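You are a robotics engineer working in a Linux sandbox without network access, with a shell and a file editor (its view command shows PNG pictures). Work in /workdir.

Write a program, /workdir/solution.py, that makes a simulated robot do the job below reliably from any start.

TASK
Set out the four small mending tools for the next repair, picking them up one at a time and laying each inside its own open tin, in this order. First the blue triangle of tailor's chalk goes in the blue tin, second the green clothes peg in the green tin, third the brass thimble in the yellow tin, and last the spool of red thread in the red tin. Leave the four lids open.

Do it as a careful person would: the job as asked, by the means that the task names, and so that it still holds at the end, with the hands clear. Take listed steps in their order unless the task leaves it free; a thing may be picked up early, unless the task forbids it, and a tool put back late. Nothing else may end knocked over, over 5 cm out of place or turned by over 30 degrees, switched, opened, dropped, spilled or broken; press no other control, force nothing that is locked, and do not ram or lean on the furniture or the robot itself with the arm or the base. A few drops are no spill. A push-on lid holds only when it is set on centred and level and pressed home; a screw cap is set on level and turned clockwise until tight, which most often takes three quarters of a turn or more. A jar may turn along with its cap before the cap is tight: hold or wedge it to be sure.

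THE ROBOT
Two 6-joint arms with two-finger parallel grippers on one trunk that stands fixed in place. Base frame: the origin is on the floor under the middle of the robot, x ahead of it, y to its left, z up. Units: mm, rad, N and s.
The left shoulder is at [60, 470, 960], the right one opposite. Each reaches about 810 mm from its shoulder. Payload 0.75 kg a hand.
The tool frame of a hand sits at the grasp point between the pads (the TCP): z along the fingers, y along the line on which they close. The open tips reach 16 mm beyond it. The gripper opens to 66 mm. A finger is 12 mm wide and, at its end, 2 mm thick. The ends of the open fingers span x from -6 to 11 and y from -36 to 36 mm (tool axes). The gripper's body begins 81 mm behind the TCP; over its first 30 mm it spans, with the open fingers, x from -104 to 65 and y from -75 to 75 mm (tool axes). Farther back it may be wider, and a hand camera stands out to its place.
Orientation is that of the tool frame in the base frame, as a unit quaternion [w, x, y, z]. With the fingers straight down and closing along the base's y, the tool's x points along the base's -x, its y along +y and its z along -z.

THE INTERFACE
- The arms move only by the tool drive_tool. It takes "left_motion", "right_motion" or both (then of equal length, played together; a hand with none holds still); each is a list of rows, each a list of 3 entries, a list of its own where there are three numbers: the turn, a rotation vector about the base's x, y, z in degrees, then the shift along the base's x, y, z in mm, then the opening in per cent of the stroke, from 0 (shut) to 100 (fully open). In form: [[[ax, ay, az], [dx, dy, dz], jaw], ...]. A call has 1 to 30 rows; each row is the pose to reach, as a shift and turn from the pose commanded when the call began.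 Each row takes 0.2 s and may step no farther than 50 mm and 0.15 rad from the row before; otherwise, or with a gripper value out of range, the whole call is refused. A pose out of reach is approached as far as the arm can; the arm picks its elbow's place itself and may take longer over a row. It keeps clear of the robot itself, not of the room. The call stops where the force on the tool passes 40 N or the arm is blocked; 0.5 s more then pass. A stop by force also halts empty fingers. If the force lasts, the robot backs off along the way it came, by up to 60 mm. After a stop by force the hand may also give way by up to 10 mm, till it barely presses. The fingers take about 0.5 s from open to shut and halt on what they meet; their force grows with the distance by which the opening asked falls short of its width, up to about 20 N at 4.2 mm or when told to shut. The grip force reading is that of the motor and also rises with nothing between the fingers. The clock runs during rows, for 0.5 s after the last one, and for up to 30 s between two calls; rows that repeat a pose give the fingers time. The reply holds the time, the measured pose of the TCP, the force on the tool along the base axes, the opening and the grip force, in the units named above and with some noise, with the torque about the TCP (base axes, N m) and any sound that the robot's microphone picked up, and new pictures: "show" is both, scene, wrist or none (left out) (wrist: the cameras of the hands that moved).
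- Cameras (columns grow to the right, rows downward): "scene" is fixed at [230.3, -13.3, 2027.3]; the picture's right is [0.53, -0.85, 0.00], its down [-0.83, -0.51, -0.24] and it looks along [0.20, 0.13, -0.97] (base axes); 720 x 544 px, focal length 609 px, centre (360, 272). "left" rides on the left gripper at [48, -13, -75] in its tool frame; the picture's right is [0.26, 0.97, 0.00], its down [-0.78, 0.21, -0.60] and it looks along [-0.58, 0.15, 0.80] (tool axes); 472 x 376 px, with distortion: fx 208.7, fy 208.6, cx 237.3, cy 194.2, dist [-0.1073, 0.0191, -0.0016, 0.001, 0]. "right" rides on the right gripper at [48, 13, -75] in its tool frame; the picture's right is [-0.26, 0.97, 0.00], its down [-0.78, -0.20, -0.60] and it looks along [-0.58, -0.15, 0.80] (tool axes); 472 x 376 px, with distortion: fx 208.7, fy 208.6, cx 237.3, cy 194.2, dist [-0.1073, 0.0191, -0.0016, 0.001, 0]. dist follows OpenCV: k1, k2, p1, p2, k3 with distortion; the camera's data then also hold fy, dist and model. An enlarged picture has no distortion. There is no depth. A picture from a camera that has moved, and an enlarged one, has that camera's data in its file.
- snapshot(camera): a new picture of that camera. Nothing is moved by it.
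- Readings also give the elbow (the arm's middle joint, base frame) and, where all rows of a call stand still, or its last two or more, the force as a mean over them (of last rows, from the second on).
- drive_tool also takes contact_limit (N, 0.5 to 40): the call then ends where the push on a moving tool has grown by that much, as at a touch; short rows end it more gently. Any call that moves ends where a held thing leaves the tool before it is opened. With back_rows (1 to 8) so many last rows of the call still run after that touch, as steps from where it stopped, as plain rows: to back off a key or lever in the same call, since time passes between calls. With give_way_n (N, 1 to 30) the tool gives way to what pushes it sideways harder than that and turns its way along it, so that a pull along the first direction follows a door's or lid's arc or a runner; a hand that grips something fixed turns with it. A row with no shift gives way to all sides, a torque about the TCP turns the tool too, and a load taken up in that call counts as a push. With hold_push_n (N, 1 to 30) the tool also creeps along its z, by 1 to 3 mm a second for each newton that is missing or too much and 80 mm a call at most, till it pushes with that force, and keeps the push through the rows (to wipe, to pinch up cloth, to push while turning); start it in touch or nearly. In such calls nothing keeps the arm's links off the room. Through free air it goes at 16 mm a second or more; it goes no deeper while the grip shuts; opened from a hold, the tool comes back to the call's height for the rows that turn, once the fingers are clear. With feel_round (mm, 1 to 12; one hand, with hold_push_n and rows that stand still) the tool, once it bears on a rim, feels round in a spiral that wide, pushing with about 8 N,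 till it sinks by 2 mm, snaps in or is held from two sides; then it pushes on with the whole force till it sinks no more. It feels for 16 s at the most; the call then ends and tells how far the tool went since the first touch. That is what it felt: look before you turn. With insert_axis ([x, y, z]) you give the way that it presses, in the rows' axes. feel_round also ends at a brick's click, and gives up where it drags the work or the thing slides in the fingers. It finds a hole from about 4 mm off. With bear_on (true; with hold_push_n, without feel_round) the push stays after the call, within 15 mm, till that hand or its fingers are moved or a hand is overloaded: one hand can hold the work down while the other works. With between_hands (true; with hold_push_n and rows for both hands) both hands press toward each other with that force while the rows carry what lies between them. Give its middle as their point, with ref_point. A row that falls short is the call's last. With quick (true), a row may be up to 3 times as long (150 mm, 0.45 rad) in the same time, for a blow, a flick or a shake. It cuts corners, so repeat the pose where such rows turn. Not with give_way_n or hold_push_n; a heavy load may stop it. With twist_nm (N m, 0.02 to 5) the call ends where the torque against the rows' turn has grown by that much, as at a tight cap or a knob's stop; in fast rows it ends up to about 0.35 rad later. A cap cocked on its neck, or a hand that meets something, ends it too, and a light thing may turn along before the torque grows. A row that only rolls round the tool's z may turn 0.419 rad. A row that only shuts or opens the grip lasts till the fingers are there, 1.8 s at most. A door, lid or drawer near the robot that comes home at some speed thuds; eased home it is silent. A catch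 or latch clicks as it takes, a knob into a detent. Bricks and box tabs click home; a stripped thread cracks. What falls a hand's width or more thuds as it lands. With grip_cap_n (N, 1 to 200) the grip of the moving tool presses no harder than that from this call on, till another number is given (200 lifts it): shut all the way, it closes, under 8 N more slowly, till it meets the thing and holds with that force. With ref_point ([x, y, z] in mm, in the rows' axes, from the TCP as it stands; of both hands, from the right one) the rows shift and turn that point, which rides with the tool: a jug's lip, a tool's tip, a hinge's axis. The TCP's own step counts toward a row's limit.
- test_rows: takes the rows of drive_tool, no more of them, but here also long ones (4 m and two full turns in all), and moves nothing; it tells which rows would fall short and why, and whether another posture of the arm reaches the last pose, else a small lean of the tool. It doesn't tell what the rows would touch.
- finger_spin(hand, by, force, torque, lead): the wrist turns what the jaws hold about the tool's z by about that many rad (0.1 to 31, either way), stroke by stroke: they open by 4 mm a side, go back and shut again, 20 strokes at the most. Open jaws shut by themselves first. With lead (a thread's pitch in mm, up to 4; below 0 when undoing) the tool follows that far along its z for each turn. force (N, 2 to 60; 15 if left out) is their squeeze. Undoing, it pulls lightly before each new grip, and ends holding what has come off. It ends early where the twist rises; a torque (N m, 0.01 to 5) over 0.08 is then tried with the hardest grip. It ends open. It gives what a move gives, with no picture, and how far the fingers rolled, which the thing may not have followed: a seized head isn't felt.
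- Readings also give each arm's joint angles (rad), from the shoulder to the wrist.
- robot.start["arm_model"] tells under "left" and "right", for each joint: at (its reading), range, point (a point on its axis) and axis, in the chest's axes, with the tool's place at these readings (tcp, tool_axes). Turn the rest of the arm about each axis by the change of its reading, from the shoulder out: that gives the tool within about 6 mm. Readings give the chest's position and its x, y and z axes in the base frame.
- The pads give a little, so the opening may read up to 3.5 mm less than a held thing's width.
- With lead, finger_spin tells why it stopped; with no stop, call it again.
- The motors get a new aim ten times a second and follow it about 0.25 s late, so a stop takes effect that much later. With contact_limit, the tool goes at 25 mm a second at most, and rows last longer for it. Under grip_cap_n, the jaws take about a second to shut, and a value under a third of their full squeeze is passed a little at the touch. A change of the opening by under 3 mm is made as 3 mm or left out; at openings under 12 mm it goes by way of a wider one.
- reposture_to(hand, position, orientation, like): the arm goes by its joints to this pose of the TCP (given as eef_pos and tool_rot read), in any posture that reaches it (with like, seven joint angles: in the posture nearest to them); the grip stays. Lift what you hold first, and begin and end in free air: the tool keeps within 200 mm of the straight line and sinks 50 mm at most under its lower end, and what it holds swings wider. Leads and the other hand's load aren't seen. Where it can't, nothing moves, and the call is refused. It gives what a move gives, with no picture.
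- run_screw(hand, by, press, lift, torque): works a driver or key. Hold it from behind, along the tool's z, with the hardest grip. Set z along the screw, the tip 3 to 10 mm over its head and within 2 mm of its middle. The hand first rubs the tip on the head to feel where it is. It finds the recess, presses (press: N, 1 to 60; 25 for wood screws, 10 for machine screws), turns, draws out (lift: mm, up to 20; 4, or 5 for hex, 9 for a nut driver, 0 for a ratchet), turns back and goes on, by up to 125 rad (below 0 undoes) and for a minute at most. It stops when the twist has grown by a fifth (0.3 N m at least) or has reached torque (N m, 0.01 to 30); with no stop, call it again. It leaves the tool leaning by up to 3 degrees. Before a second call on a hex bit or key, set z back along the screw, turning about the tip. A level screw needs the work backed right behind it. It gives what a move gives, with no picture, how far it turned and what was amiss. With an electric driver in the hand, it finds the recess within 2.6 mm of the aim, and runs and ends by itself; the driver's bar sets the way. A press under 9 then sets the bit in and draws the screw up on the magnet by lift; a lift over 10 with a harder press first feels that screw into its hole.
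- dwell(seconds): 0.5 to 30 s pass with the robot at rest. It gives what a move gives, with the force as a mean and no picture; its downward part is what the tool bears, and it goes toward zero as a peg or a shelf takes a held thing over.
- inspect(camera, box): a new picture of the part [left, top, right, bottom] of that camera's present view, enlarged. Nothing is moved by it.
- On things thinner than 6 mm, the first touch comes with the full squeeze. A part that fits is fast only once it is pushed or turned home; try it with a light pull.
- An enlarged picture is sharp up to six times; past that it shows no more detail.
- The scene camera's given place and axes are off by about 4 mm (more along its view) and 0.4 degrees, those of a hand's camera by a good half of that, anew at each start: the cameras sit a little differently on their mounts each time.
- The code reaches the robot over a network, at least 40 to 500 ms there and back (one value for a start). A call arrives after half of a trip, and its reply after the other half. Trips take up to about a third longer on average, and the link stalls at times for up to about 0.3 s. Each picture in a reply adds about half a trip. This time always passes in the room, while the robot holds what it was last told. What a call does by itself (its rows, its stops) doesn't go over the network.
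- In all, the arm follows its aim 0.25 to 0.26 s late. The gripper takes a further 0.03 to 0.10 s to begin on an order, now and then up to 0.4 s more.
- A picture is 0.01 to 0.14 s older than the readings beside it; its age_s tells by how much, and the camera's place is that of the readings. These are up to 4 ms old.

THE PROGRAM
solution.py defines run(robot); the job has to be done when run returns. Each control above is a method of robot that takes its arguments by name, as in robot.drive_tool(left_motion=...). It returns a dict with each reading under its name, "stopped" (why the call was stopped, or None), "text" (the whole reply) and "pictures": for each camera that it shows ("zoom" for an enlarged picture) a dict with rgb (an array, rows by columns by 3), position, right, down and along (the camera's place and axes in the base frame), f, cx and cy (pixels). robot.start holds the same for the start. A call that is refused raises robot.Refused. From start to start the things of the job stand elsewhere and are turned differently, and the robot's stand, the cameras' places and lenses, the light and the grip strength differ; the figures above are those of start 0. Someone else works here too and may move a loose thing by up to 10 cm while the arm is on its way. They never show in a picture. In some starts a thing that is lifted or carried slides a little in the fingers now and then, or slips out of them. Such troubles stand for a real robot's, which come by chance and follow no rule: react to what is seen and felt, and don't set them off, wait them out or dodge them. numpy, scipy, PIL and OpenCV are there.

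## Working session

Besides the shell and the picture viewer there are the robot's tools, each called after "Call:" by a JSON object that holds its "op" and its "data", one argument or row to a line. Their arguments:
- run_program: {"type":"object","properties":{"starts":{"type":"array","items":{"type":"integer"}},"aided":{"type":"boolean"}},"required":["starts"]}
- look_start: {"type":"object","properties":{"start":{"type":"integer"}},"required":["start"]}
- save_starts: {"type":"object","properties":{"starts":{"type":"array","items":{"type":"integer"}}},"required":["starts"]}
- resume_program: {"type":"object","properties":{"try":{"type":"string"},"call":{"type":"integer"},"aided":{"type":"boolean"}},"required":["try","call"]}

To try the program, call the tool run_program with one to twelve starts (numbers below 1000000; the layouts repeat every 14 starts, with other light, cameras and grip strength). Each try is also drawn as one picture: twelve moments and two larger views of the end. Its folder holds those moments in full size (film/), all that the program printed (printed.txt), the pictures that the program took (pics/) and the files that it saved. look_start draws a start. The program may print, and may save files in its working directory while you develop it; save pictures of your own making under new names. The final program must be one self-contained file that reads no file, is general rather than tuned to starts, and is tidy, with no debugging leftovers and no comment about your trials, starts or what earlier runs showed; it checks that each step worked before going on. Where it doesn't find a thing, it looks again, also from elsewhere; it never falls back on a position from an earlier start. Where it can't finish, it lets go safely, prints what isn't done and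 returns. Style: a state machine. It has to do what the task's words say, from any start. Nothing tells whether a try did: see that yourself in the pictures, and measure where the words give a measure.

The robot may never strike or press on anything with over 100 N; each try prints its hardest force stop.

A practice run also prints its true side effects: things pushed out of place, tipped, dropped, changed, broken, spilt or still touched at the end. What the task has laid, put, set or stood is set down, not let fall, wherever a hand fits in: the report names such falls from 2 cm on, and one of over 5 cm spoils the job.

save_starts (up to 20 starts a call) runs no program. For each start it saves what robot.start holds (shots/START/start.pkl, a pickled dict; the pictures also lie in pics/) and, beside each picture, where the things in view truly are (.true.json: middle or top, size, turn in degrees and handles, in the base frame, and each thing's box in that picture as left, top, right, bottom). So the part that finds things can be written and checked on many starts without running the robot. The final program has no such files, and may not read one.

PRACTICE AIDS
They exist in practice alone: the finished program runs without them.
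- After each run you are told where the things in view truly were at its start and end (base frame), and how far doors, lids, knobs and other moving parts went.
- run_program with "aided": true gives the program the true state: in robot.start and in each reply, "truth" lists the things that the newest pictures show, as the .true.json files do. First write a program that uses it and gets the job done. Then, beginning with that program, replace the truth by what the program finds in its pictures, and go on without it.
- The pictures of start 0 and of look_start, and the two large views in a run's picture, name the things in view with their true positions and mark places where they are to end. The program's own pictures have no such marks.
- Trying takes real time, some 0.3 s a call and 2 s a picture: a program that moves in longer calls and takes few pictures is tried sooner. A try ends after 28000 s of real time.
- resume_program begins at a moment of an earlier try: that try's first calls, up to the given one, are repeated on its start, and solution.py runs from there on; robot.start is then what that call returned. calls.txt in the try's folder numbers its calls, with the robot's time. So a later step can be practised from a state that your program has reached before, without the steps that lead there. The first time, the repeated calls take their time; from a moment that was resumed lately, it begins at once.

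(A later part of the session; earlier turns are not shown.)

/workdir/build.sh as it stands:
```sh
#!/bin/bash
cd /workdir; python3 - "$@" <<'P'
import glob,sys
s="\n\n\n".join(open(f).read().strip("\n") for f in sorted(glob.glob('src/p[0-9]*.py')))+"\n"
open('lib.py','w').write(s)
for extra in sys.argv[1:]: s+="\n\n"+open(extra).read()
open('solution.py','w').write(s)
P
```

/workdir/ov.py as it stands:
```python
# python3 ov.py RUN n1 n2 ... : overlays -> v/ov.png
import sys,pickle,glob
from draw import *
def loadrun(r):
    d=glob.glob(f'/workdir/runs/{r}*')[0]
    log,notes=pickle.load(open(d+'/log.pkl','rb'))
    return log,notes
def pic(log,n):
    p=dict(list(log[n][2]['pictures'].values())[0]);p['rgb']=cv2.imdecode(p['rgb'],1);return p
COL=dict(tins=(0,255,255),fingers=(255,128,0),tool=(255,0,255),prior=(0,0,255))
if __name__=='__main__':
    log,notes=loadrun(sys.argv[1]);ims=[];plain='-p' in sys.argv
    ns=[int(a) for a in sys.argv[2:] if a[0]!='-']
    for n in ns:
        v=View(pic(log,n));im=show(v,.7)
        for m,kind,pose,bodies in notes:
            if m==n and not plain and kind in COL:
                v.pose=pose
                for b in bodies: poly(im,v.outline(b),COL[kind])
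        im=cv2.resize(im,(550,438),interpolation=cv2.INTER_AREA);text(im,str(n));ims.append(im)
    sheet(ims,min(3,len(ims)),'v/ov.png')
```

```bash
cd /workdir; grep -n "snapshot\|inspect\|locate\|level" runs/013_start38*/trace.txt | head -24 | cut -c1-220; cat zv.py
```

```text
3:  3 snapshot {'camera': 'scene'}
4:level 922.4359286797645 {'b': (486.3, 207.0, -1.1), 'g': (487.0, 45.6, -0.6), 'y': (487.8, -112.7, -0.7), 'r': (488.3, -273.5, 0.0)}
5:  4 inspect {'camera': 'scene', 'box': [423, 207, 534, 291]}
6:locate blue#0 (364.4 257.5 922.4) y70 m0.93
12:  6 snapshot {'camera': 'left'}
18:  8 snapshot {'camera': 'left'}
30:  15 snapshot {'camera': 'left'}
42:  22 snapshot {'camera': 'scene'}
43:level 922.4359286797645 {'b': (486.2, 207.1, -1.1), 'g': (487.1, 45.7, -0.5), 'y': (487.8, -112.8, -0.7), 'r': (488.3, -273.4, 0.1)}
44:  23 inspect {'camera': 'scene', 'box': [477, 209, 588, 293]}
45:  24 inspect {'camera': 'scene', 'box': [345, 111, 431, 176]}
46:  25 inspect {'camera': 'scene', 'box': [418, 127, 508, 195]}
47:locate None
50:  27 snapshot {'camera': 'left'}
54:  29 snapshot {'camera': 'left'}
58:  31 snapshot {'camera': 'left'}
62:  33 snapshot {'camera': 'left'}
70:  35 snapshot {'camera': 'left'}
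76:  37 snapshot {'camera': 'left'}
88:  44 snapshot {'camera': 'left'}
102:  52 snapshot {'camera': 'left'}
108:  54 snapshot {'camera': 'left'}
123:  65 snapshot {'camera': 'scene'}
124:level 922.4359286797645 {'b': (486.2, 207.2, -1.2), 'g': (487.0, 45.6, -0.6), 'y': (487.8, -112.8, -0.6), 'r': (488.4, -273.4, 0.2)}
# zv.py run:n,n ... : crops round the fitted tool, picture above and evidence below
import sys
from ov import *
ims=[]
for a in sys.argv[1:]:
    r,ns,k=a.split(':');log,notes=loadrun(r);tool=TOOLS[int(k)]
    for n in map(int,ns.split(',')):
        v=View(pic(log,n));N=[x for x in notes if x[0]==n and x[1]=='tool'];_,_,v.pose,b=N[-1]
        c=b[0].mean(0);u=v.project(c);h=int(v.scale(c)*40);z=130/h
        M=np.array([[z,0,130-z*u[0]],[0,z,130-z*u[1]]])
        im=cv2.warpAffine(show(v,.6),M,(260,260),flags=cv2.INTER_CUBIC)
        e=((evidence_of(v,tool,c,1.5)+1)*127).astype(np.uint8);e=cv2.warpAffine(np.dstack([e]*3),M,(260,260))
        poly(e,(v.outline(b[0])-u)*z+130,(255,0,255));text(im,r[4:]+' '+str(n));ims.append(np.vstack([im,e]))
sheet(ims,min(6,len(ims)),'v/ov.png')
```

```bash
cd /workdir; cat > /tmp/a.py <<'E'
import sys; sys.path.insert(0,'/workdir')
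from ov import *
log,notes=loadrun('013_start38')
a=pic(log,22)['rgb'];b=pic(log,23)['rgb']
im=np.hstack([a,cv2.resize(b,(720,544))])
cv2.imwrite('v/ov.png',im[...,::-1])
E
python3 /tmp/a.py
```

```text
(no output)
```

View /workdir/v/ov.png

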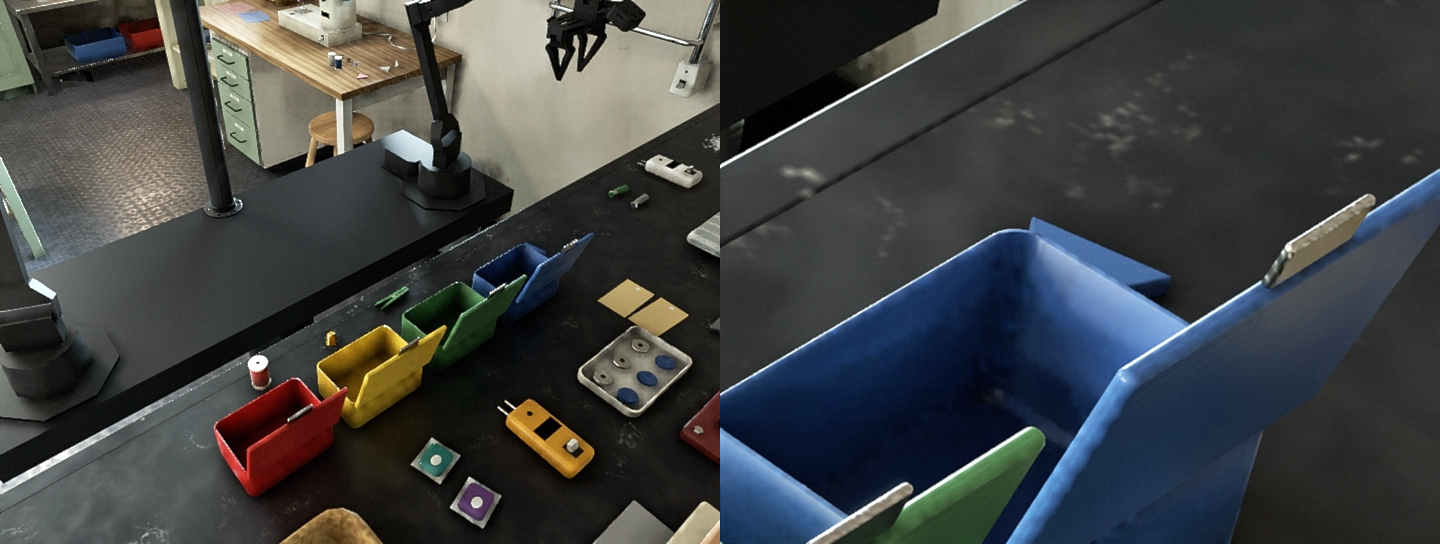

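```bash
cd /workdir; ./build.sh dbg.py; cmp solution.py v/sol_013.py && echo same
```

```text
same
```

Call:
{"op": "run_program", "data": {
  "starts": [100,101,102,103,104,105,106,107,108,109,110,111]
}}

```text
start 100: the program ran to its end; ended at 337 s after 257 calls; force stops 0; side effects: none; picture: runs/014_start100/film.png
truly, at the start (base frame, mm): tailors chalk middle [401.0, 179.0, 928.0], turned 148.0 degrees; blue hinged tin top [535.0, 160.0, 929.0], turned -90.0 degrees; clothes peg middle [439.0, -3.0, 930.0], turned 82.0 degrees; green hinged tin top [535.0, 0.0, 929.0], turned -90.0 degrees; thimble middle [425.0, -150.0, 935.0], turned -90.0 degrees; yellow hinged tin top [535.0, -160.0, 929.0], turned -90.0 degrees; thread spool middle [425.0, -280.0, 947.0], turned -90.0 degrees; red hinged tin top [535.0, -320.0, 929.0], turned -90.0 degrees; peg leg ag middle [447.0, -7.0, 930.0], turned to -0.0 degrees (shut 0.0, open 17.0); yellow hinged tin middle [535.0, -160.0, 955.0], turned -90.0 degrees; yellow hinged tin lid middle [597.0, -160.0, 1031.0], turned to 105.0 degrees (shut 0.0, open 105.0); blue hinged tin middle [535.0, 160.0, 955.0], turned -90.0 degrees; red hinged tin middle [535.0, -320.0, 955.0], turned -90.0 degrees; red hinged tin lid middle [597.0, -320.0, 1031.0], turned to 105.0 degrees (shut 0.0, open 105.0); blue hinged tin lid middle [597.0, 160.0, 1031.0], turned to 105.0 degrees (shut 0.0, open 105.0); green hinged tin middle [535.0, 0.0, 955.0], turned -90.0 degrees
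truly, at the end (base frame, mm): tailors chalk middle [534.0, 154.0, 932.0], turned 122.0 degrees; blue hinged tin top [536.0, 157.0, 929.0], turned -90.0 degrees; clothes peg middle [531.0, -4.0, 934.0], turned 166.0 degrees; green hinged tin top [531.0, 2.0, 929.0], turned -90.0 degrees; thimble middle [546.0, -165.0, 939.0], turned -84.0 degrees; yellow hinged tin top [536.0, -158.0, 929.0], turned -90.0 degrees; thread spool middle [540.0, -322.0, 951.0], turned -79.0 degrees; red hinged tin top [535.0, -320.0, 929.0], turned -90.0 degrees; red hinged tin middle [535.0, -320.0, 955.0], turned -90.0 degrees; red hinged tin lid middle [597.0, -320.0, 1031.0], turned to 105.0 degrees (shut 0.0, open 105.0)
truly, parts that move: peg leg ag turns from 0 (shut) to 17 (open) degrees: -0 at the start, -0 to -0 on the way, -0 at the end; yellow hinged tin lid turns from 0 (shut) to 105 (open) degrees: 105 at the start, 105 to 105 on the way, 105 at the end; red hinged tin lid turns from 0 (shut) to 105 (open) degrees: 105 at the start, 105 to 105 on the way, 105 at the end; blue hinged tin lid turns from 0 (shut) to 105 (open) degrees: 105 at the start, 105 to 105 on the way, 105 at the end; green hinged tin lid turns from 0 (shut) to 105 (open) degrees: 105 at the start, 105 to 105 on the way, 105 at the end; cells drawer slides from 0 (shut) to 460 (open) mm: 0 at the start, 0 to 0 on the way, 0 at the end; peg leg cm turns from 0 (shut) to 17 (open) degrees: -0 at the start, -0 to -0 on the way, -0 at the end; peg leg cj turns from 0 (shut) to 17 (open) degrees: -0 at the start, -0 to -0 on the way, -0 at the end
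calls 258 cpu 39

start 101: the program ran to its end; ended at 273 s after 240 calls; force stops 0; side effects: none; picture: runs/014_start101/film.png
truly, at the start (base frame, mm): tailors chalk middle [295.0, 253.0, 928.0], turned 160.0 degrees; blue hinged tin top [435.0, 260.0, 929.0], turned -90.0 degrees; clothes peg middle [306.0, 90.0, 930.0], turned -173.0 degrees; green hinged tin top [435.0, 100.0, 929.0], turned -90.0 degrees; thimble middle [325.0, -50.0, 935.0], turned -90.0 degrees; yellow hinged tin top [435.0, -60.0, 929.0], turned -90.0 degrees; thread spool middle [325.0, -180.0, 947.0], turned -90.0 degrees; red hinged tin top [435.0, -220.0, 929.0], turned -90.0 degrees; peg leg ag middle [307.0, 98.0, 930.0], turned to -0.0 degrees (shut 0.0, open 17.0); yellow hinged tin lid middle [497.0, -60.0, 1031.0], turned to 105.0 degrees (shut 0.0, open 105.0); green hinged tin lid middle [497.0, 100.0, 1031.0], turned to 105.0 degrees (shut 0.0, open 105.0); red hinged tin lid middle [497.0, -220.0, 1031.0], turned to 105.0 degrees (shut 0.0, open 105.0); yellow hinged tin middle [435.0, -60.0, 955.0], turned -90.0 degrees; green hinged tin middle [435.0, 100.0, 955.0], turned -90.0 degrees; red hinged tin middle [435.0, -220.0, 955.0], turned -90.0 degrees; blue hinged tin lid middle [497.0, 260.0, 1031.0], turned to 105.0 degrees (shut 0.0, open 105.0)
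truly, at the end (base frame, mm): tailors chalk middle [436.0, 257.0, 932.0], turned 123.0 degrees; blue hinged tin top [436.0, 256.0, 929.0], turned -90.0 degrees; clothes peg middle [436.0, 90.0, 934.0], turned -177.0 degrees; green hinged tin top [437.0, 93.0, 929.0], turned -90.0 degrees; thimble middle [447.0, -63.0, 939.0], turned -105.0 degrees; yellow hinged tin top [435.0, -60.0, 929.0], turned -90.0 degrees; thread spool middle [440.0, -220.0, 951.0], turned -78.0 degrees; red hinged tin top [435.0, -220.0, 929.0], turned -90.0 degrees; rechargeable cell middle [361.0, 691.0, 932.0], turned -96.0 degrees; rechargeable cell middle [412.0, 691.0, 932.0], turned -89.0 degrees; leak alarm middle [383.0, 850.0, 938.0], turned -90.0 degrees; yellow duster middle [432.0, -812.0, 926.0], its own corners [[314.0, -731.0, 926.0], [349.0, -925.0, 926.0], [545.0, -890.0, 926.0], [509.0, -696.0, 926.0]], 100% lying open; blue hinged tin lid middle [498.0, 256.0, 1031.0], turned to 105.0 degrees (shut 0.0, open 105.0); card laundry ticket middle [560.0, 410.0, 925.0], turned -90.0 degrees; blue hinged tin middle [436.0, 256.0, 955.0], turned -90.0 degrees; measuring jug middle [610.0, -687.0, 983.0], turned -120.0 degrees
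truly, parts that move: peg leg ag turns from 0 (shut) to 17 (open) degrees: -0 at the start, -0 to -0 on the way, -0 at the end; yellow hinged tin lid turns from 0 (shut) to 105 (open) degrees: 105 at the start, 105 to 105 on the way, 105 at the end; green hinged tin lid turns from 0 (shut) to 105 (open) degrees: 105 at the start, 105 to 105 on the way, 105 at the end; red hinged tin lid turns from 0 (shut) to 105 (open) degrees: 105 at the start, 105 to 105 on the way, 105 at the end; blue hinged tin lid turns from 0 (shut) to 105 (open) degrees: 105 at the start, 105 to 105 on the way, 105 at the end; peg leg cj turns from 0 (shut) to 17 (open) degrees: -0 at the start, -0 to -0 on the way, -0 at the end
calls 241 cpu 38

start 102: the program ran to its end; ended at 341 s after 284 calls; force stops 0; side effects: none; picture: runs/014_start102/film.png
truly, at the start (base frame, mm): tailors chalk middle [322.0, 177.0, 928.0], turned -76.0 degrees; blue hinged tin top [435.0, 260.0, 929.0], turned -90.0 degrees; clothes peg middle [314.0, 92.0, 930.0], turned -154.0 degrees; green hinged tin top [435.0, 100.0, 929.0], turned -90.0 degrees; thimble middle [325.0, -50.0, 935.0], turned -90.0 degrees; yellow hinged tin top [435.0, -60.0, 929.0], turned -90.0 degrees; thread spool middle [325.0, -180.0, 947.0], turned -90.0 degrees; red hinged tin top [435.0, -220.0, 929.0], turned -90.0 degrees; peg leg ag middle [313.0, 101.0, 930.0], turned to -0.0 degrees (shut 0.0, open 17.0); green hinged tin lid middle [497.0, 100.0, 1031.0], turned to 105.0 degrees (shut 0.0, open 105.0); green hinged tin middle [435.0, 100.0, 955.0], turned -90.0 degrees; blue hinged tin lid middle [497.0, 260.0, 1031.0], turned to 105.0 degrees (shut 0.0, open 105.0); blue hinged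 tin middle [435.0, 260.0, 955.0], turned -90.0 degrees; yellow hinged tin lid middle [497.0, -60.0, 1031.0], turned to 105.0 degrees (shut 0.0, open 105.0); red hinged tin lid middle [497.0, -220.0, 1031.0], turned to 105.0 degrees (shut 0.0, open 105.0); yellow hinged tin middle [435.0, -60.0, 955.0], turned -90.0 degrees
truly, at the end (base frame, mm): tailors chalk middle [448.0, 260.0, 932.0], turned -115.0 degrees; blue hinged tin top [435.0, 257.0, 929.0], turned -90.0 degrees; clothes peg middle [436.0, 99.0, 934.0], turned -180.0 degrees; green hinged tin top [435.0, 100.0, 929.0], turned -90.0 degrees; thimble middle [451.0, -59.0, 939.0], turned -81.0 degrees; yellow hinged tin top [435.0, -59.0, 929.0], turned -90.0 degrees; thread spool middle [444.0, -220.0, 951.0], turned -80.0 degrees; red hinged tin top [435.0, -220.0, 929.0], turned -90.0 degrees; yellow duster middle [433.0, -811.0, 926.0], its own corners [[314.0, -731.0, 926.0], [349.0, -925.0, 926.0], [545.0, -890.0, 926.0], [510.0, -696.0, 926.0]], 100% lying open; blue hinged tin lid middle [497.0, 257.0, 1031.0], turned to 105.0 degrees (shut 0.0, open 105.0); card laundry ticket middle [560.0, 410.0, 925.0], turned -90.0 degrees; measuring jug middle [610.0, -687.0, 983.0], turned -120.0 degrees; blue hinged tin middle [435.0, 257.0, 955.0], turned -90.0 degrees; red hinged tin lid middle [497.0, -220.0, 1031.0], turned to 105.0 degrees (shut 0.0, open 105.0); detergent cup middle [650.0, -530.0, 958.0], turned -90.0 degrees; red hinged tin middle [435.0, -220.0, 955.0], turned -90.0 degrees
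truly, parts that move: peg leg ag turns from 0 (shut) to 17 (open) degrees: -0 at the start, -0 to -0 on the way, -0 at the end; green hinged tin lid turns from 0 (shut) to 105 (open) degrees: 105 at the start, 105 to 105 on the way, 105 at the end; blue hinged tin lid turns from 0 (shut) to 105 (open) degrees: 105 at the start, 105 to 105 on the way, 105 at the end; yellow hinged tin lid turns from 0 (shut) to 105 (open) degrees: 105 at the start, 105 to 105 on the way, 105 at the end; red hinged tin lid turns from 0 (shut) to 105 (open) degrees: 105 at the start, 105 to 105 on the way, 105 at the end; peg leg cj turns from 0 (shut) to 17 (open) degrees: -0 at the start, -0 to -0 on the way, -0 at the end; peg leg ck turns from 0 (shut) to 17 (open) degrees: -0 at the start, -0 to -0 on the way, -0 at the end
slid [1.4 0.  0.2] [ 0.  5. -0.]
GRIP: the tool does not lie as it did
slid [0.  0.  4.5] [0. 0. 0.]
calls 285 cpu 45

start 103: the program ran to its end; ended at 316 s after 259 calls; force stops 0; side effects: none; picture: runs/014_start103/film.png
truly, at the start (base frame, mm): tailors chalk middle [337.0, 298.0, 928.0], turned 133.0 degrees; blue hinged tin top [435.0, 210.0, 929.0], turned -90.0 degrees; clothes peg middle [329.0, 40.0, 930.0], turned -90.0 degrees; green hinged tin top [435.0, 50.0, 929.0], turned -90.0 degrees; thimble middle [325.0, -100.0, 935.0], turned -90.0 degrees; yellow hinged tin top [435.0, -110.0, 929.0], turned -90.0 degrees; thread spool middle [325.0, -230.0, 947.0], turned -90.0 degrees; red hinged tin top [435.0, -270.0, 929.0], turned -90.0 degrees; yellow hinged tin lid middle [497.0, -110.0, 1031.0], turned to 105.0 degrees (shut 0.0, open 105.0); yellow hinged tin middle [435.0, -110.0, 955.0], turned -90.0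 degrees; rechargeable cell middle [361.0, 641.0, 932.0], turned -96.0 degrees; peg leg ag middle [321.0, 43.0, 930.0], turned to -0.0 degrees (shut 0.0, open 17.0); red hinged tin lid middle [497.0, -270.0, 1031.0], turned to 105.0 degrees (shut 0.0, open 105.0); red hinged tin middle [435.0, -270.0, 955.0], turned -90.0 degrees; green hinged tin lid middle [497.0, 50.0, 1031.0], turned to 105.0 degrees (shut 0.0, open 105.0); green hinged tin middle [435.0, 50.0, 955.0], turned -90.0 degrees
truly, at the end (base frame, mm): tailors chalk middle [436.0, 208.0, 932.0], turned 125.0 degrees; blue hinged tin top [435.0, 207.0, 929.0], turned -90.0 degrees; clothes peg middle [434.0, 47.0, 934.0], turned -179.0 degrees; green hinged tin top [435.0, 50.0, 929.0], turned -90.0 degrees; thimble middle [447.0, -115.0, 939.0], turned -82.0 degrees; yellow hinged tin top [435.0, -109.0, 929.0], turned -90.0 degrees; thread spool middle [441.0, -272.0, 951.0], turned -67.0 degrees; red hinged tin top [435.0, -270.0, 929.0], turned -90.0 degrees; red hinged tin lid middle [497.0, -270.0, 1031.0], turned to 105.0 degrees (shut 0.0, open 105.0); red hinged tin middle [435.0, -270.0, 955.0], turned -90.0 degrees; yellow duster middle [432.0, -862.0, 926.0], its own corners [[314.0, -781.0, 926.0], [349.0, -975.0, 926.0], [545.0, -940.0, 926.0], [509.0, -746.0, 926.0]], 100% lying open; measuring jug middle [610.0, -737.0, 983.0], turned -120.0 degrees; detergent cup middle [650.0, -580.0, 958.0], turned -90.0 degrees; blue hinged tin lid middle [497.0, 207.0, 1031.0], turned to 105.0 degrees (shut 0.0, open 105.0); peg leg cm middle [604.0, -396.0, 936.0], turned to -0.0 degrees (shut 0.0, open 17.0); blue hinged tin middle [435.0, 207.0, 955.0], turned -90.0 degrees
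truly, parts that move: yellow hinged tin lid turns from 0 (shut) to 105 (open) degrees: 105 at the start, 104.9 to 105 on the way, 105 at the end; peg leg ag turns from 0 (shut) to 17 (open) degrees: -0 at the start, -0 to -0 on the way, -0 at the end; red hinged tin lid turns from 0 (shut) to 105 (open) degrees: 105 at the start, 105 to 105 on the way, 105 at the end; green hinged tin lid turns from 0 (shut) to 105 (open) degrees: 105 at the start, 105 to 105 on the way, 105 at the end; blue hinged tin lid turns from 0 (shut) to 105 (open) degrees: 105 at the start, 105 to 105 on the way, 105 at the end; cells drawer slides from 0 (shut) to 460 (open) mm: 0 at the start, 0 to 0 on the way, 0 at the end; peg leg cm turns from 0 (shut) to 17 (open) degrees: -0 at the start, -0 to -0 on the way, -0 at the end; peg leg cj turns from 0 (shut) to 17 (open) degrees: -0 at the start, -0 to -0 on the way, -0 at the end
APPROACH: the tool rests otherwise than it seemed
GRIP: the tool does not lie as it did
APPROACH: the tool rests otherwise than it seemed
calls 260 cpu 41

start 104: the program ran to its end; ended at 320 s after 237 calls; force stops 0; side effects: none; picture: runs/014_start104/film.png
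truly, at the start (base frame, mm): tailors chalk middle [332.0, 200.0, 928.0], turned -85.0 degrees; blue hinged tin top [435.0, 160.0, 929.0], turned -90.0 degrees; clothes peg middle [342.0, -4.0, 930.0], turned 74.0 degrees; green hinged tin top [435.0, 0.0, 929.0], turned -90.0 degrees; thimble middle [325.0, -150.0, 935.0], turned -90.0 degrees; yellow hinged tin top [435.0, -160.0, 929.0], turned -90.0 degrees; thread spool middle [325.0, -280.0, 947.0], turned -90.0 degrees; red hinged tin top [435.0, -320.0, 929.0], turned -90.0 degrees; yellow hinged tin lid middle [497.0, -160.0, 1031.0], turned to 105.0 degrees (shut 0.0, open 105.0); yellow hinged tin middle [435.0, -160.0, 955.0], turned -90.0 degrees; rechargeable cell middle [361.0, 591.0, 932.0], turned -96.0 degrees; red hinged tin lid middle [497.0, -320.0, 1031.0], turned to 105.0 degrees (shut 0.0, open 105.0); rechargeable cell middle [412.0, 591.0, 932.0], turned -89.0 degrees; red hinged tin middle [435.0, -320.0, 955.0], turned -90.0 degrees; peg leg ag middle [349.0, -9.0, 930.0], turned to -0.0 degrees (shut 0.0, open 17.0); green hinged tin lid middle [497.0, 0.0, 1031.0], turned to 105.0 degrees (shut 0.0, open 105.0)
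truly, at the end (base frame, mm): tailors chalk middle [448.0, 158.0, 932.0], turned -116.0 degrees; blue hinged tin top [436.0, 158.0, 929.0], turned -90.0 degrees; clothes peg middle [429.0, -10.0, 934.0], turned -176.0 degrees; green hinged tin top [432.0, -6.0, 929.0], turned -90.0 degrees; thimble middle [448.0, -164.0, 939.0], turned -81.0 degrees; yellow hinged tin top [435.0, -158.0, 929.0], turned -90.0 degrees; thread spool middle [441.0, -322.0, 951.0], turned -78.0 degrees; red hinged tin top [435.0, -320.0, 929.0], turned -90.0 degrees; red hinged tin lid middle [497.0, -320.0, 1031.0], turned to 105.0 degrees (shut 0.0, open 105.0); red hinged tin middle [435.0, -320.0, 955.0], turned -90.0 degrees; peg leg cm middle [604.0, -446.0, 936.0], turned to -0.0 degrees (shut 0.0, open 17.0); clothes peg middle [613.0, -448.0, 936.0], turned -87.0 degrees; detergent cup middle [650.0, -630.0, 958.0], turned -90.0 degrees; measuring jug middle [610.0, -787.0, 983.0], turned -120.0 degrees; peg leg cn middle [635.0, -448.0, 936.0], turned to -0.0 degrees (shut 0.0, open 17.0)
truly, parts that move: yellow hinged tin lid turns from 0 (shut) to 105 (open) degrees: 105 at the start, 105 to 105 on the way, 105 at the end; red hinged tin lid turns from 0 (shut) to 105 (open) degrees: 105 at the start, 105 to 105 on the way, 105 at the end; peg leg ag turns from 0 (shut) to 17 (open) degrees: -0 at the start, -0 to -0 on the way, -0 at the end; green hinged tin lid turns from 0 (shut) to 105 (open) degrees: 105 at the start, 105 to 105 on the way, 105 at the end; leak alarm switch turns from 0 (shut) to 36 (open) degrees: -0 at the start, -0 to -0 on the way, -0 at the end; peg leg cm turns from 0 (shut) to 17 (open) degrees: -0 at the start, -0 to -0 on the way, -0 at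 the end; blue hinged tin lid turns from 0 (shut) to 105 (open) degrees: 105 at the start, 105 to 105 on the way, 105 at the end; moisture meter switch turns from 0 (shut) to 36 (open) degrees: -0 at the start, -0 to -0 on the way, -0 at the end
calls 238 cpu 32

start 105: the program ran to its end; ended at 312 s after 232 calls; force stops 0; side effects: none; picture: runs/014_start105/film.png
truly, at the start (base frame, mm): tailors chalk middle [375.0, 198.0, 928.0], turned 124.0 degrees; blue hinged tin top [485.0, 210.0, 929.0], turned -90.0 degrees; clothes peg middle [379.0, 40.0, 930.0], turned -90.0 degrees; green hinged tin top [485.0, 50.0, 929.0], turned -90.0 degrees; thimble middle [375.0, -100.0, 935.0], turned -90.0 degrees; yellow hinged tin top [485.0, -110.0, 929.0], turned -90.0 degrees; thread spool middle [388.0, -228.0, 947.0], turned 119.0 degrees; red hinged tin top [485.0, -270.0, 929.0], turned -90.0 degrees; peg leg ag middle [371.0, 43.0, 930.0], turned to -0.0 degrees (shut 0.0, open 17.0); yellow hinged tin lid middle [547.0, -110.0, 1031.0], turned to 105.0 degrees (shut 0.0, open 105.0); red hinged tin lid middle [547.0, -270.0, 1031.0], turned to 105.0 degrees (shut 0.0, open 105.0); yellow hinged tin middle [485.0, -110.0, 955.0], turned -90.0 degrees; red hinged tin middle [485.0, -270.0, 955.0], turned -90.0 degrees; green hinged tin lid middle [547.0, 50.0, 1031.0], turned to 105.0 degrees (shut 0.0, open 105.0); green hinged tin middle [485.0, 50.0, 955.0], turned -90.0 degrees; blue hinged tin lid middle [547.0, 210.0, 1031.0], turned to 105.0 degrees (shut 0.0, open 105.0)
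truly, at the end (base frame, mm): tailors chalk middle [486.0, 208.0, 932.0], turned 124.0 degrees; blue hinged tin top [486.0, 206.0, 929.0], turned -90.0 degrees; clothes peg middle [481.0, 55.0, 934.0], turned -180.0 degrees; green hinged tin top [483.0, 51.0, 929.0], turned -90.0 degrees; thimble middle [497.0, -111.0, 939.0], turned -81.0 degrees; yellow hinged tin top [485.0, -107.0, 929.0], turned -90.0 degrees; thread spool middle [491.0, -269.0, 951.0], turned 129.0 degrees; red hinged tin top [485.0, -270.0, 929.0], turned -90.0 degrees; red hinged tin lid middle [547.0, -270.0, 1031.0], turned to 105.0 degrees (shut 0.0, open 105.0); red hinged tin middle [485.0, -270.0, 955.0], turned -90.0 degrees; yellow duster middle [483.0, -861.0, 926.0], its own corners [[364.0, -781.0, 926.0], [399.0, -975.0, 926.0], [595.0, -940.0, 926.0], [560.0, -746.0, 926.0]], 100% lying open
truly, parts that move: peg leg ag turns from 0 (shut) to 17 (open) degrees: -0 at the start, -0 to -0 on the way, -0 at the end; yellow hinged tin lid turns from 0 (shut) to 105 (open) degrees: 105 at the start, 105 to 105 on the way, 105 at the end; red hinged tin lid turns from 0 (shut) to 105 (open) degrees: 105 at the start, 105 to 105 on the way, 105 at the end; green hinged tin lid turns from 0 (shut) to 105 (open) degrees: 105 at the start, 105 to 105 on the way, 105 at the end; blue hinged tin lid turns from 0 (shut) to 105 (open) degrees: 105 at the start, 105 to 105 on the way, 105 at the end; peg leg cm turns from 0 (shut) to 17 (open) degrees: -0 at the start, -0 to -0 on the way, -0 at the end; peg leg cj turns from 0 (shut) to 17 (open) degrees: -0 at the start, -0 to -0 on the way, -0 at the end; peg leg ck turns from 0 (shut) to 17 (open) degrees: -0 at the start, -0 to -0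 on the way, -0 at the end
calls 233 cpu 37

start 106: the program ran to its end; ended at 461 s after 286 calls; force stops 0; side effects: none; picture: runs/014_start106/film.png
truly, at the start (base frame, mm): tailors chalk middle [398.0, 251.0, 928.0], turned -108.0 degrees; blue hinged tin top [485.0, 210.0, 929.0], turned -90.0 degrees; clothes peg middle [379.0, 40.0, 930.0], turned -90.0 degrees; green hinged tin top [485.0, 50.0, 929.0], turned -90.0 degrees; thimble middle [347.0, -116.0, 935.0], turned 3.0 degrees; yellow hinged tin top [485.0, -110.0, 929.0], turned -90.0 degrees; thread spool middle [375.0, -230.0, 947.0], turned -90.0 degrees; red hinged tin top [485.0, -270.0, 929.0], turned -90.0 degrees; peg leg ag middle [371.0, 43.0, 930.0], turned to -0.0 degrees (shut 0.0, open 17.0); yellow hinged tin lid middle [547.0, -110.0, 1031.0], turned to 105.0 degrees (shut 0.0, open 105.0); rechargeable cell middle [411.0, 641.0, 932.0], turned -96.0 degrees; yellow hinged tin middle [485.0, -110.0, 955.0], turned -90.0 degrees; rechargeable cell middle [462.0, 641.0, 932.0], turned -89.0 degrees; red hinged tin lid middle [547.0, -270.0, 1031.0], turned to 105.0 degrees (shut 0.0, open 105.0); red hinged tin middle [485.0, -270.0, 955.0], turned -90.0 degrees; green hinged tin lid middle [547.0, 50.0, 1031.0], turned to 105.0 degrees (shut 0.0, open 105.0)
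truly, at the end (base frame, mm): tailors chalk middle [497.0, 208.0, 932.0], turned -115.0 degrees; blue hinged tin top [485.0, 210.0, 929.0], turned -90.0 degrees; clothes peg middle [484.0, 55.0, 934.0], turned -180.0 degrees; green hinged tin top [482.0, 58.0, 929.0], turned -90.0 degrees; thimble middle [498.0, -115.0, 939.0], turned 1.0 degrees; yellow hinged tin top [486.0, -107.0, 929.0], turned -90.0 degrees; thread spool middle [491.0, -271.0, 951.0], turned -102.0 degrees; red hinged tin top [485.0, -270.0, 929.0], turned -90.0 degrees; red hinged tin lid middle [547.0, -270.0, 1031.0], turned to 105.0 degrees (shut 0.0, open 105.0); red hinged tin middle [485.0, -270.0, 955.0], turned -90.0 degrees; yellow duster middle [482.0, -862.0, 926.0], its own corners [[364.0, -781.0, 926.0], [399.0, -975.0, 926.0], [595.0, -940.0, 926.0], [559.0, -746.0, 926.0]], 100% lying open
truly, parts that move: peg leg ag turns from 0 (shut) to 17 (open) degrees: -0 at the start, -0 to -0 on the way, -0 at the end; yellow hinged tin lid turns from 0 (shut) to 105 (open) degrees: 105 at the start, 105 to 105 on the way, 105 at the end; red hinged tin lid turns from 0 (shut) to 105 (open) degrees: 105 at the start, 105 to 105 on the way, 105 at the end; green hinged tin lid turns from 0 (shut) to 105 (open) degrees: 105 at the start, 105 to 105 on the way, 105 at the end; blue hinged tin lid turns from 0 (shut) to 105 (open) degrees: 105 at the start, 105 to 105 on the way, 105 at the end; cells drawer slides from 0 (shut) to 460 (open) mm: 0 at the start, 0 to 0 on the way, 0 at the end; peg leg cj turns from 0 (shut) to 17 (open) degrees: -0 at the start, -0 to -0 on the way, -0 at the end; peg leg cm turns from 0 (shut) to 17 (open) degrees: -0 at the start, -0 to -0 on the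 way, -0 at the end
slid [4.  0.  1.5] [0. 0. 0.]
APPROACH: the tool does not lie as it did
APPROACH: the tool does not lie as it did
APPROACH: the tool does not lie as it did
GRIP: the tool does not lie as it did
calls 287 cpu 88

start 107: the program ran to its end; ended at 328 s after 229 calls; force stops 0; side effects: none; picture: runs/014_start107/film.png
truly, at the start (base frame, mm): tailors chalk middle [239.0, 150.0, 928.0], turned 169.0 degrees; blue hinged tin top [385.0, 210.0, 929.0], turned -90.0 degrees; clothes peg middle [279.0, 40.0, 930.0], turned -90.0 degrees; green hinged tin top [385.0, 50.0, 929.0], turned -90.0 degrees; thimble middle [275.0, -100.0, 935.0], turned -90.0 degrees; yellow hinged tin top [385.0, -110.0, 929.0], turned -90.0 degrees; thread spool middle [284.0, -227.0, 947.0], turned -168.0 degrees; red hinged tin top [385.0, -270.0, 929.0], turned -90.0 degrees; green hinged tin lid middle [447.0, 50.0, 1031.0], turned to 105.0 degrees (shut 0.0, open 105.0); yellow hinged tin lid middle [447.0, -110.0, 1031.0], turned to 105.0 degrees (shut 0.0, open 105.0); blue hinged tin lid middle [447.0, 210.0, 1031.0], turned to 105.0 degrees (shut 0.0, open 105.0); peg leg ag middle [271.0, 43.0, 930.0], turned to -0.0 degrees (shut 0.0, open 17.0); green hinged tin middle [385.0, 50.0, 955.0], turned -90.0 degrees; yellow hinged tin middle [385.0, -110.0, 955.0], turned -90.0 degrees; red hinged tin lid middle [447.0, -270.0, 1031.0], turned to 105.0 degrees (shut 0.0, open 105.0); blue hinged tin middle [385.0, 210.0, 955.0], turned -90.0 degrees
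truly, at the end (base frame, mm): tailors chalk middle [383.0, 210.0, 932.0], turned 124.0 degrees; blue hinged tin top [386.0, 208.0, 929.0], turned -90.0 degrees; clothes peg middle [384.0, 47.0, 934.0], turned -177.0 degrees; green hinged tin top [384.0, 51.0, 929.0], turned -90.0 degrees; thimble middle [398.0, -110.0, 939.0], turned -97.0 degrees; yellow hinged tin top [385.0, -108.0, 929.0], turned -90.0 degrees; thread spool middle [391.0, -270.0, 951.0], turned -157.0 degrees; red hinged tin top [385.0, -270.0, 929.0], turned -90.0 degrees; rechargeable cell middle [311.0, 641.0, 932.0], turned -96.0 degrees; rechargeable cell middle [362.0, 641.0, 932.0], turned -89.0 degrees; red hinged tin lid middle [447.0, -270.0, 1031.0], turned to 105.0 degrees (shut 0.0, open 105.0); red hinged tin middle [385.0, -270.0, 955.0], turned -90.0 degrees; card laundry ticket middle [510.0, 360.0, 925.0], turned -90.0 degrees; detergent cup middle [600.0, -580.0, 958.0], turned -90.0 degrees; measuring jug middle [560.0, -737.0, 983.0], turned -120.0 degrees; blue hinged tin lid middle [448.0, 208.0, 1031.0], turned to 105.0 degrees (shut 0.0, open 105.0)
truly, parts that move: green hinged tin lid turns from 0 (shut) to 105 (open) degrees: 105 at the start, 105 to 105 on the way, 105 at the end; yellow hinged tin lid turns from 0 (shut) to 105 (open) degrees: 105 at the start, 104.9 to 105 on the way, 104.9 at the end; blue hinged tin lid turns from 0 (shut) to 105 (open) degrees: 105 at the start, 105 to 105 on the way, 105 at the end; peg leg ag turns from 0 (shut) to 17 (open) degrees: -0 at the start, -0 to -0 on the way, -0 at the end; red hinged tin lid turns from 0 (shut) to 105 (open) degrees: 105 at the start, 105 to 105 on the way, 105 at the end; peg leg cj turns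 from 0 (shut) to 17 (open) degrees: -0 at the start, -0 to -0 on the way, -0 at the end; peg leg ck turns from 0 (shut) to 17 (open) degrees: -0 at the start, -0 to -0 on the way, -0 at the end
calls 230 cpu 36

start 108: the program ran to its end; ended at 291 s after 253 calls; force stops 0; side effects: none; picture: runs/014_start108/film.png
truly, at the start (base frame, mm): tailors chalk middle [366.0, 266.0, 928.0], turned -50.0 degrees; blue hinged tin top [485.0, 210.0, 929.0], turned -90.0 degrees; clothes peg middle [367.0, 40.0, 930.0], turned -86.0 degrees; green hinged tin top [485.0, 50.0, 929.0], turned -90.0 degrees; thimble middle [375.0, -100.0, 935.0], turned -90.0 degrees; yellow hinged tin top [485.0, -110.0, 929.0], turned -90.0 degrees; thread spool middle [375.0, -230.0, 947.0], turned -90.0 degrees; red hinged tin top [485.0, -270.0, 929.0], turned -90.0 degrees; peg leg ag middle [359.0, 43.0, 930.0], turned to -0.0 degrees (shut 0.0, open 17.0); green hinged tin lid middle [547.0, 50.0, 1031.0], turned to 105.0 degrees (shut 0.0, open 105.0); green hinged tin middle [485.0, 50.0, 955.0], turned -90.0 degrees; yellow hinged tin lid middle [547.0, -110.0, 1031.0], turned to 105.0 degrees (shut 0.0, open 105.0); yellow hinged tin middle [485.0, -110.0, 955.0], turned -90.0 degrees; blue hinged tin lid middle [547.0, 210.0, 1031.0], turned to 105.0 degrees (shut 0.0, open 105.0); blue hinged tin middle [485.0, 210.0, 955.0], turned -90.0 degrees; red hinged tin lid middle [547.0, -270.0, 1031.0], turned to 105.0 degrees (shut 0.0, open 105.0)
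truly, at the end (base frame, mm): tailors chalk middle [494.0, 207.0, 932.0], turned -115.0 degrees; blue hinged tin top [485.0, 209.0, 929.0], turned -90.0 degrees; clothes peg middle [480.0, 55.0, 934.0], turned 179.0 degrees; green hinged tin top [483.0, 56.0, 929.0], turned -90.0 degrees; thimble middle [498.0, -113.0, 939.0], turned -79.0 degrees; yellow hinged tin top [485.0, -108.0, 929.0], turned -90.0 degrees; thread spool middle [491.0, -271.0, 951.0], turned -78.0 degrees; red hinged tin top [485.0, -270.0, 929.0], turned -90.0 degrees; red hinged tin lid middle [547.0, -270.0, 1031.0], turned to 105.0 degrees (shut 0.0, open 105.0); red hinged tin middle [485.0, -270.0, 955.0], turned -90.0 degrees; yellow duster middle [483.0, -861.0, 926.0], its own corners [[364.0, -781.0, 926.0], [399.0, -975.0, 926.0], [595.0, -940.0, 926.0], [560.0, -746.0, 926.0]], 100% lying open; measuring jug middle [660.0, -737.0, 983.0], turned -120.0 degrees
truly, parts that move: peg leg ag turns from 0 (shut) to 17 (open) degrees: -0 at the start, -0 to -0 on the way, -0 at the end; green hinged tin lid turns from 0 (shut) to 105 (open) degrees: 105 at the start, 104.9 to 105 on the way, 104.9 at the end; yellow hinged tin lid turns from 0 (shut) to 105 (open) degrees: 105 at the start, 105 to 105 on the way, 105 at the end; blue hinged tin lid turns from 0 (shut) to 105 (open) degrees: 105 at the start, 105 to 105 on the way, 105 at the end; red hinged tin lid turns from 0 (shut) to 105 (open) degrees: 105 at the start, 105 to 105 on the way, 105 at the end; cells drawer slides from 0 (shut) to 460 (open) mm: 0 at the start, 0 to 0 on the way, 0 at the end; moisture meter switch turns from 0 (shut) to 36 (open) degrees: -0 at the start, -0 to -0 on the way, -0 at the end; peg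 leg cm turns from 0 (shut) to 17 (open) degrees: -0 at the start, -0 to -0 on the way, -0 at the end
calls 254 cpu 35

start 109: the program ran to its end; ended at 307 s after 256 calls; force stops 0; side effects: none; picture: runs/014_start109/film.png
truly, at the start (base frame, mm): tailors chalk middle [335.0, 331.0, 928.0], turned 66.0 degrees; blue hinged tin top [435.0, 260.0, 929.0], turned -90.0 degrees; clothes peg middle [303.0, 93.0, 930.0], turned 87.0 degrees; green hinged tin top [435.0, 100.0, 929.0], turned -90.0 degrees; thimble middle [325.0, -50.0, 935.0], turned -90.0 degrees; yellow hinged tin top [435.0, -60.0, 929.0], turned -90.0 degrees; thread spool middle [325.0, -180.0, 947.0], turned -90.0 degrees; red hinged tin top [435.0, -220.0, 929.0], turned -90.0 degrees; peg leg ag middle [311.0, 90.0, 930.0], turned to -0.0 degrees (shut 0.0, open 17.0); green hinged tin lid middle [497.0, 100.0, 1031.0], turned to 105.0 degrees (shut 0.0, open 105.0); green hinged tin middle [435.0, 100.0, 955.0], turned -90.0 degrees; blue hinged tin lid middle [497.0, 260.0, 1031.0], turned to 105.0 degrees (shut 0.0, open 105.0); blue hinged tin middle [435.0, 260.0, 955.0], turned -90.0 degrees; yellow hinged tin lid middle [497.0, -60.0, 1031.0], turned to 105.0 degrees (shut 0.0, open 105.0); yellow hinged tin middle [435.0, -60.0, 955.0], turned -90.0 degrees; red hinged tin lid middle [497.0, -220.0, 1031.0], turned to 105.0 degrees (shut 0.0, open 105.0)
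truly, at the end (base frame, mm): tailors chalk middle [434.0, 257.0, 932.0], turned 123.0 degrees; blue hinged tin top [435.0, 256.0, 929.0], turned -90.0 degrees; clothes peg middle [433.0, 94.0, 934.0], turned -176.0 degrees; green hinged tin top [434.0, 96.0, 929.0], turned -90.0 degrees; thimble middle [447.0, -66.0, 939.0], turned -81.0 degrees; yellow hinged tin top [435.0, -60.0, 929.0], turned -90.0 degrees; thread spool middle [441.0, -222.0, 951.0], turned -79.0 degrees; red hinged tin top [435.0, -220.0, 929.0], turned -90.0 degrees; rechargeable cell middle [361.0, 691.0, 932.0], turned -96.0 degrees; yellow duster middle [433.0, -811.0, 926.0], its own corners [[314.0, -731.0, 926.0], [349.0, -925.0, 926.0], [545.0, -890.0, 926.0], [510.0, -696.0, 926.0]], 100% lying open; measuring jug middle [610.0, -687.0, 983.0], turned -120.0 degrees; blue hinged tin lid middle [497.0, 256.0, 1031.0], turned to 104.9 degrees (shut 0.0, open 105.0); card laundry ticket middle [560.0, 410.0, 925.0], turned -90.0 degrees; blue hinged tin middle [435.0, 256.0, 955.0], turned -90.0 degrees; detergent cup middle [650.0, -530.0, 958.0], turned -90.0 degrees; red hinged tin lid middle [497.0, -220.0, 1031.0], turned to 105.0 degrees (shut 0.0, open 105.0)
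truly, parts that move: peg leg ag turns from 0 (shut) to 17 (open) degrees: -0 at the start, -0 to -0 on the way, -0 at the end; green hinged tin lid turns from 0 (shut) to 105 (open) degrees: 105 at the start, 105 to 105 on the way, 105 at the end; blue hinged tin lid turns from 0 (shut) to 105 (open) degrees: 105 at the start, 104.9 to 105 on the way, 104.9 at the end; yellow hinged tin lid turns from 0 (shut) to 105 (open) degrees: 105 at the start, 104.9 to 105 on the way, 104.9 at the end; red hinged tin lid turns from 0 (shut) to 105 (open) degrees: 105 at the start, 105 to 105 on the way, 105 at the end
GRIP: the tool does not lie as it did
calls 257 cpu 42

start 110: the program ran to its end; ended at 317 s after 289 calls; force stops 0; side effects: none; picture: runs/014_start110/film.png
truly, at the start (base frame, mm): tailors chalk middle [336.0, 256.0, 928.0], turned -110.0 degrees; blue hinged tin top [435.0, 160.0, 929.0], turned -90.0 degrees; clothes peg middle [299.0, -8.0, 930.0], turned 119.0 degrees; green hinged tin top [435.0, 0.0, 929.0], turned -90.0 degrees; thimble middle [325.0, -150.0, 935.0], turned -90.0 degrees; yellow hinged tin top [435.0, -160.0, 929.0], turned -90.0 degrees; thread spool middle [325.0, -280.0, 947.0], turned -90.0 degrees; red hinged tin top [435.0, -320.0, 929.0], turned -90.0 degrees; yellow hinged tin lid middle [497.0, -160.0, 1031.0], turned to 105.0 degrees (shut 0.0, open 105.0); yellow hinged tin middle [435.0, -160.0, 955.0], turned -90.0 degrees; rechargeable cell middle [361.0, 591.0, 932.0], turned -96.0 degrees; red hinged tin lid middle [497.0, -320.0, 1031.0], turned to 105.0 degrees (shut 0.0, open 105.0); rechargeable cell middle [411.0, 591.0, 932.0], turned -89.0 degrees; red hinged tin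 middle [435.0, -320.0, 955.0], turned -90.0 degrees; peg leg ag middle [308.0, -7.0, 930.0], turned to -0.0 degrees (shut 0.0, open 17.0); green hinged tin lid middle [497.0, 0.0, 1031.0], turned to 105.0 degrees (shut 0.0, open 105.0)
truly, at the end (base frame, mm): tailors chalk middle [439.0, 167.0, 932.0], turned 5.0 degrees; blue hinged tin top [435.0, 159.0, 929.0], turned -90.0 degrees; clothes peg middle [430.0, -12.0, 934.0], turned -180.0 degrees; green hinged tin top [434.0, -8.0, 929.0], turned -90.0 degrees; thimble middle [425.0, -161.0, 939.0], turned -84.0 degrees; yellow hinged tin top [435.0, -159.0, 929.0], turned -90.0 degrees; thread spool middle [441.0, -321.0, 951.0], turned -78.0 degrees; red hinged tin top [435.0, -320.0, 929.0], turned -90.0 degrees; rechargeable cell middle [361.0, 591.0, 932.0], turned -96.0 degrees; rechargeable cell middle [411.0, 591.0, 932.0], turned -89.0 degrees; red hinged tin lid middle [497.0, -320.0, 1031.0], turned to 105.0 degrees (shut 0.0, open 105.0); red hinged tin middle [435.0, -320.0, 955.0], turned -90.0 degrees; detergent cup middle [650.0, -630.0, 958.0], turned -90.0 degrees; measuring jug middle [610.0, -787.0, 983.0], turned -120.0 degrees; yellow duster middle [433.0, -911.0, 926.0], its own corners [[314.0, -831.0, 926.0], [349.0, -1025.0, 926.0], [545.0, -990.0, 926.0], [510.0, -796.0, 926.0]], 100% lying open; peg basket middle [640.0, -410.0, 950.0], turned -90.0 degrees
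truly, parts that move: yellow hinged tin lid turns from 0 (shut) to 105 (open) degrees: 105 at the start, 105 to 105 on the way, 105 at the end; red hinged tin lid turns from 0 (shut) to 105 (open) degrees: 105 at the start, 105 to 105 on the way, 105 at the end; peg leg ag turns from 0 (shut) to 17 (open) degrees: -0 at the start, -0 to -0 on the way, -0 at the end; green hinged tin lid turns from 0 (shut) to 105 (open) degrees: 105 at the start, 105 to 105 on the way, 105 at the end; blue hinged tin lid turns from 0 (shut) to 105 (open) degrees: 105 at the start, 105 to 105 on the way, 105 at the end
CARRY: stopped in row 4 (left hand): the held thing left the tool; the commanded pose is now the measured one
slid [-6.   0.   4.5] [0. 0. 0.]
slid [-1.3  0.   9.1] [ 0. 30.  0.]
calls 290 cpu 42

start 111: the program ran to its end; ended at 281 s after 249 calls; force stops 0; side effects: none; picture: runs/014_start111/film.png
truly, at the start (base frame, mm): tailors chalk middle [347.0, 297.0, 928.0], turned -69.0 degrees; blue hinged tin top [435.0, 260.0, 929.0], turned -90.0 degrees; clothes peg middle [329.0, 90.0, 930.0], turned -90.0 degrees; green hinged tin top [435.0, 100.0, 929.0], turned -90.0 degrees; thimble middle [325.0, -50.0, 935.0], turned -90.0 degrees; yellow hinged tin top [435.0, -60.0, 929.0], turned -90.0 degrees; thread spool middle [325.0, -180.0, 947.0], turned -90.0 degrees; red hinged tin top [435.0, -220.0, 929.0], turned -90.0 degrees; blue hinged tin lid middle [497.0, 260.0, 1031.0], turned to 105.0 degrees (shut 0.0, open 105.0); green hinged tin lid middle [497.0, 100.0, 1031.0], turned to 105.0 degrees (shut 0.0, open 105.0); peg leg ag middle [321.0, 93.0, 930.0], turned to -0.0 degrees (shut 0.0, open 17.0); blue hinged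 tin middle [435.0, 260.0, 955.0], turned -90.0 degrees; green hinged tin middle [435.0, 100.0, 955.0], turned -90.0 degrees; red hinged tin lid middle [497.0, -220.0, 1031.0], turned to 105.0 degrees (shut 0.0, open 105.0); yellow hinged tin lid middle [497.0, -60.0, 1031.0], turned to 105.0 degrees (shut 0.0, open 105.0); red hinged tin middle [435.0, -220.0, 955.0], turned -90.0 degrees
truly, at the end (base frame, mm): tailors chalk middle [446.0, 268.0, 932.0], turned -59.0 degrees; blue hinged tin top [435.0, 260.0, 929.0], turned -90.0 degrees; clothes peg middle [436.0, 91.0, 934.0], turned -176.0 degrees; green hinged tin top [436.0, 96.0, 929.0], turned -90.0 degrees; thimble middle [445.0, -67.0, 939.0], turned -81.0 degrees; yellow hinged tin top [435.0, -57.0, 929.0], turned -90.0 degrees; thread spool middle [442.0, -222.0, 951.0], turned -77.0 degrees; red hinged tin top [435.0, -220.0, 929.0], turned -90.0 degrees; rechargeable cell middle [361.0, 691.0, 932.0], turned -96.0 degrees; rechargeable cell middle [411.0, 691.0, 932.0], turned -89.0 degrees; yellow duster middle [433.0, -811.0, 926.0], its own corners [[314.0, -731.0, 926.0], [349.0, -925.0, 926.0], [545.0, -890.0, 926.0], [510.0, -696.0, 926.0]], 100% lying open; leak alarm middle [383.0, 850.0, 938.0], turned -90.0 degrees; blue hinged tin lid middle [497.0, 260.0, 1031.0], turned to 105.0 degrees (shut 0.0, open 105.0); card laundry ticket middle [560.0, 410.0, 925.0], turned -90.0 degrees; measuring jug middle [610.0, -687.0, 983.0], turned -120.0 degrees; blue hinged tin middle [435.0, 260.0, 955.0], turned -90.0 degrees
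truly, parts that move: blue hinged tin lid turns from 0 (shut) to 105 (open) degrees: 105 at the start, 105 to 105 on the way, 105 at the end; green hinged tin lid turns from 0 (shut) to 105 (open) degrees: 105 at the start, 105 to 105 on the way, 105 at the end; peg leg ag turns from 0 (shut) to 17 (open) degrees: -0 at the start, -0 to -0 on the way, -0 at the end; red hinged tin lid turns from 0 (shut) to 105 (open) degrees: 105 at the start, 105 to 105 on the way, 105 at the end; yellow hinged tin lid turns from 0 (shut) to 105 (open) degrees: 105 at the start, 105 to 105 on the way, 105 at the end; leak alarm switch turns from 0 (shut) to 36 (open) degrees: -0 at the start, -0 to -0 on the way, -0 at the end
calls 250 cpu 38
```

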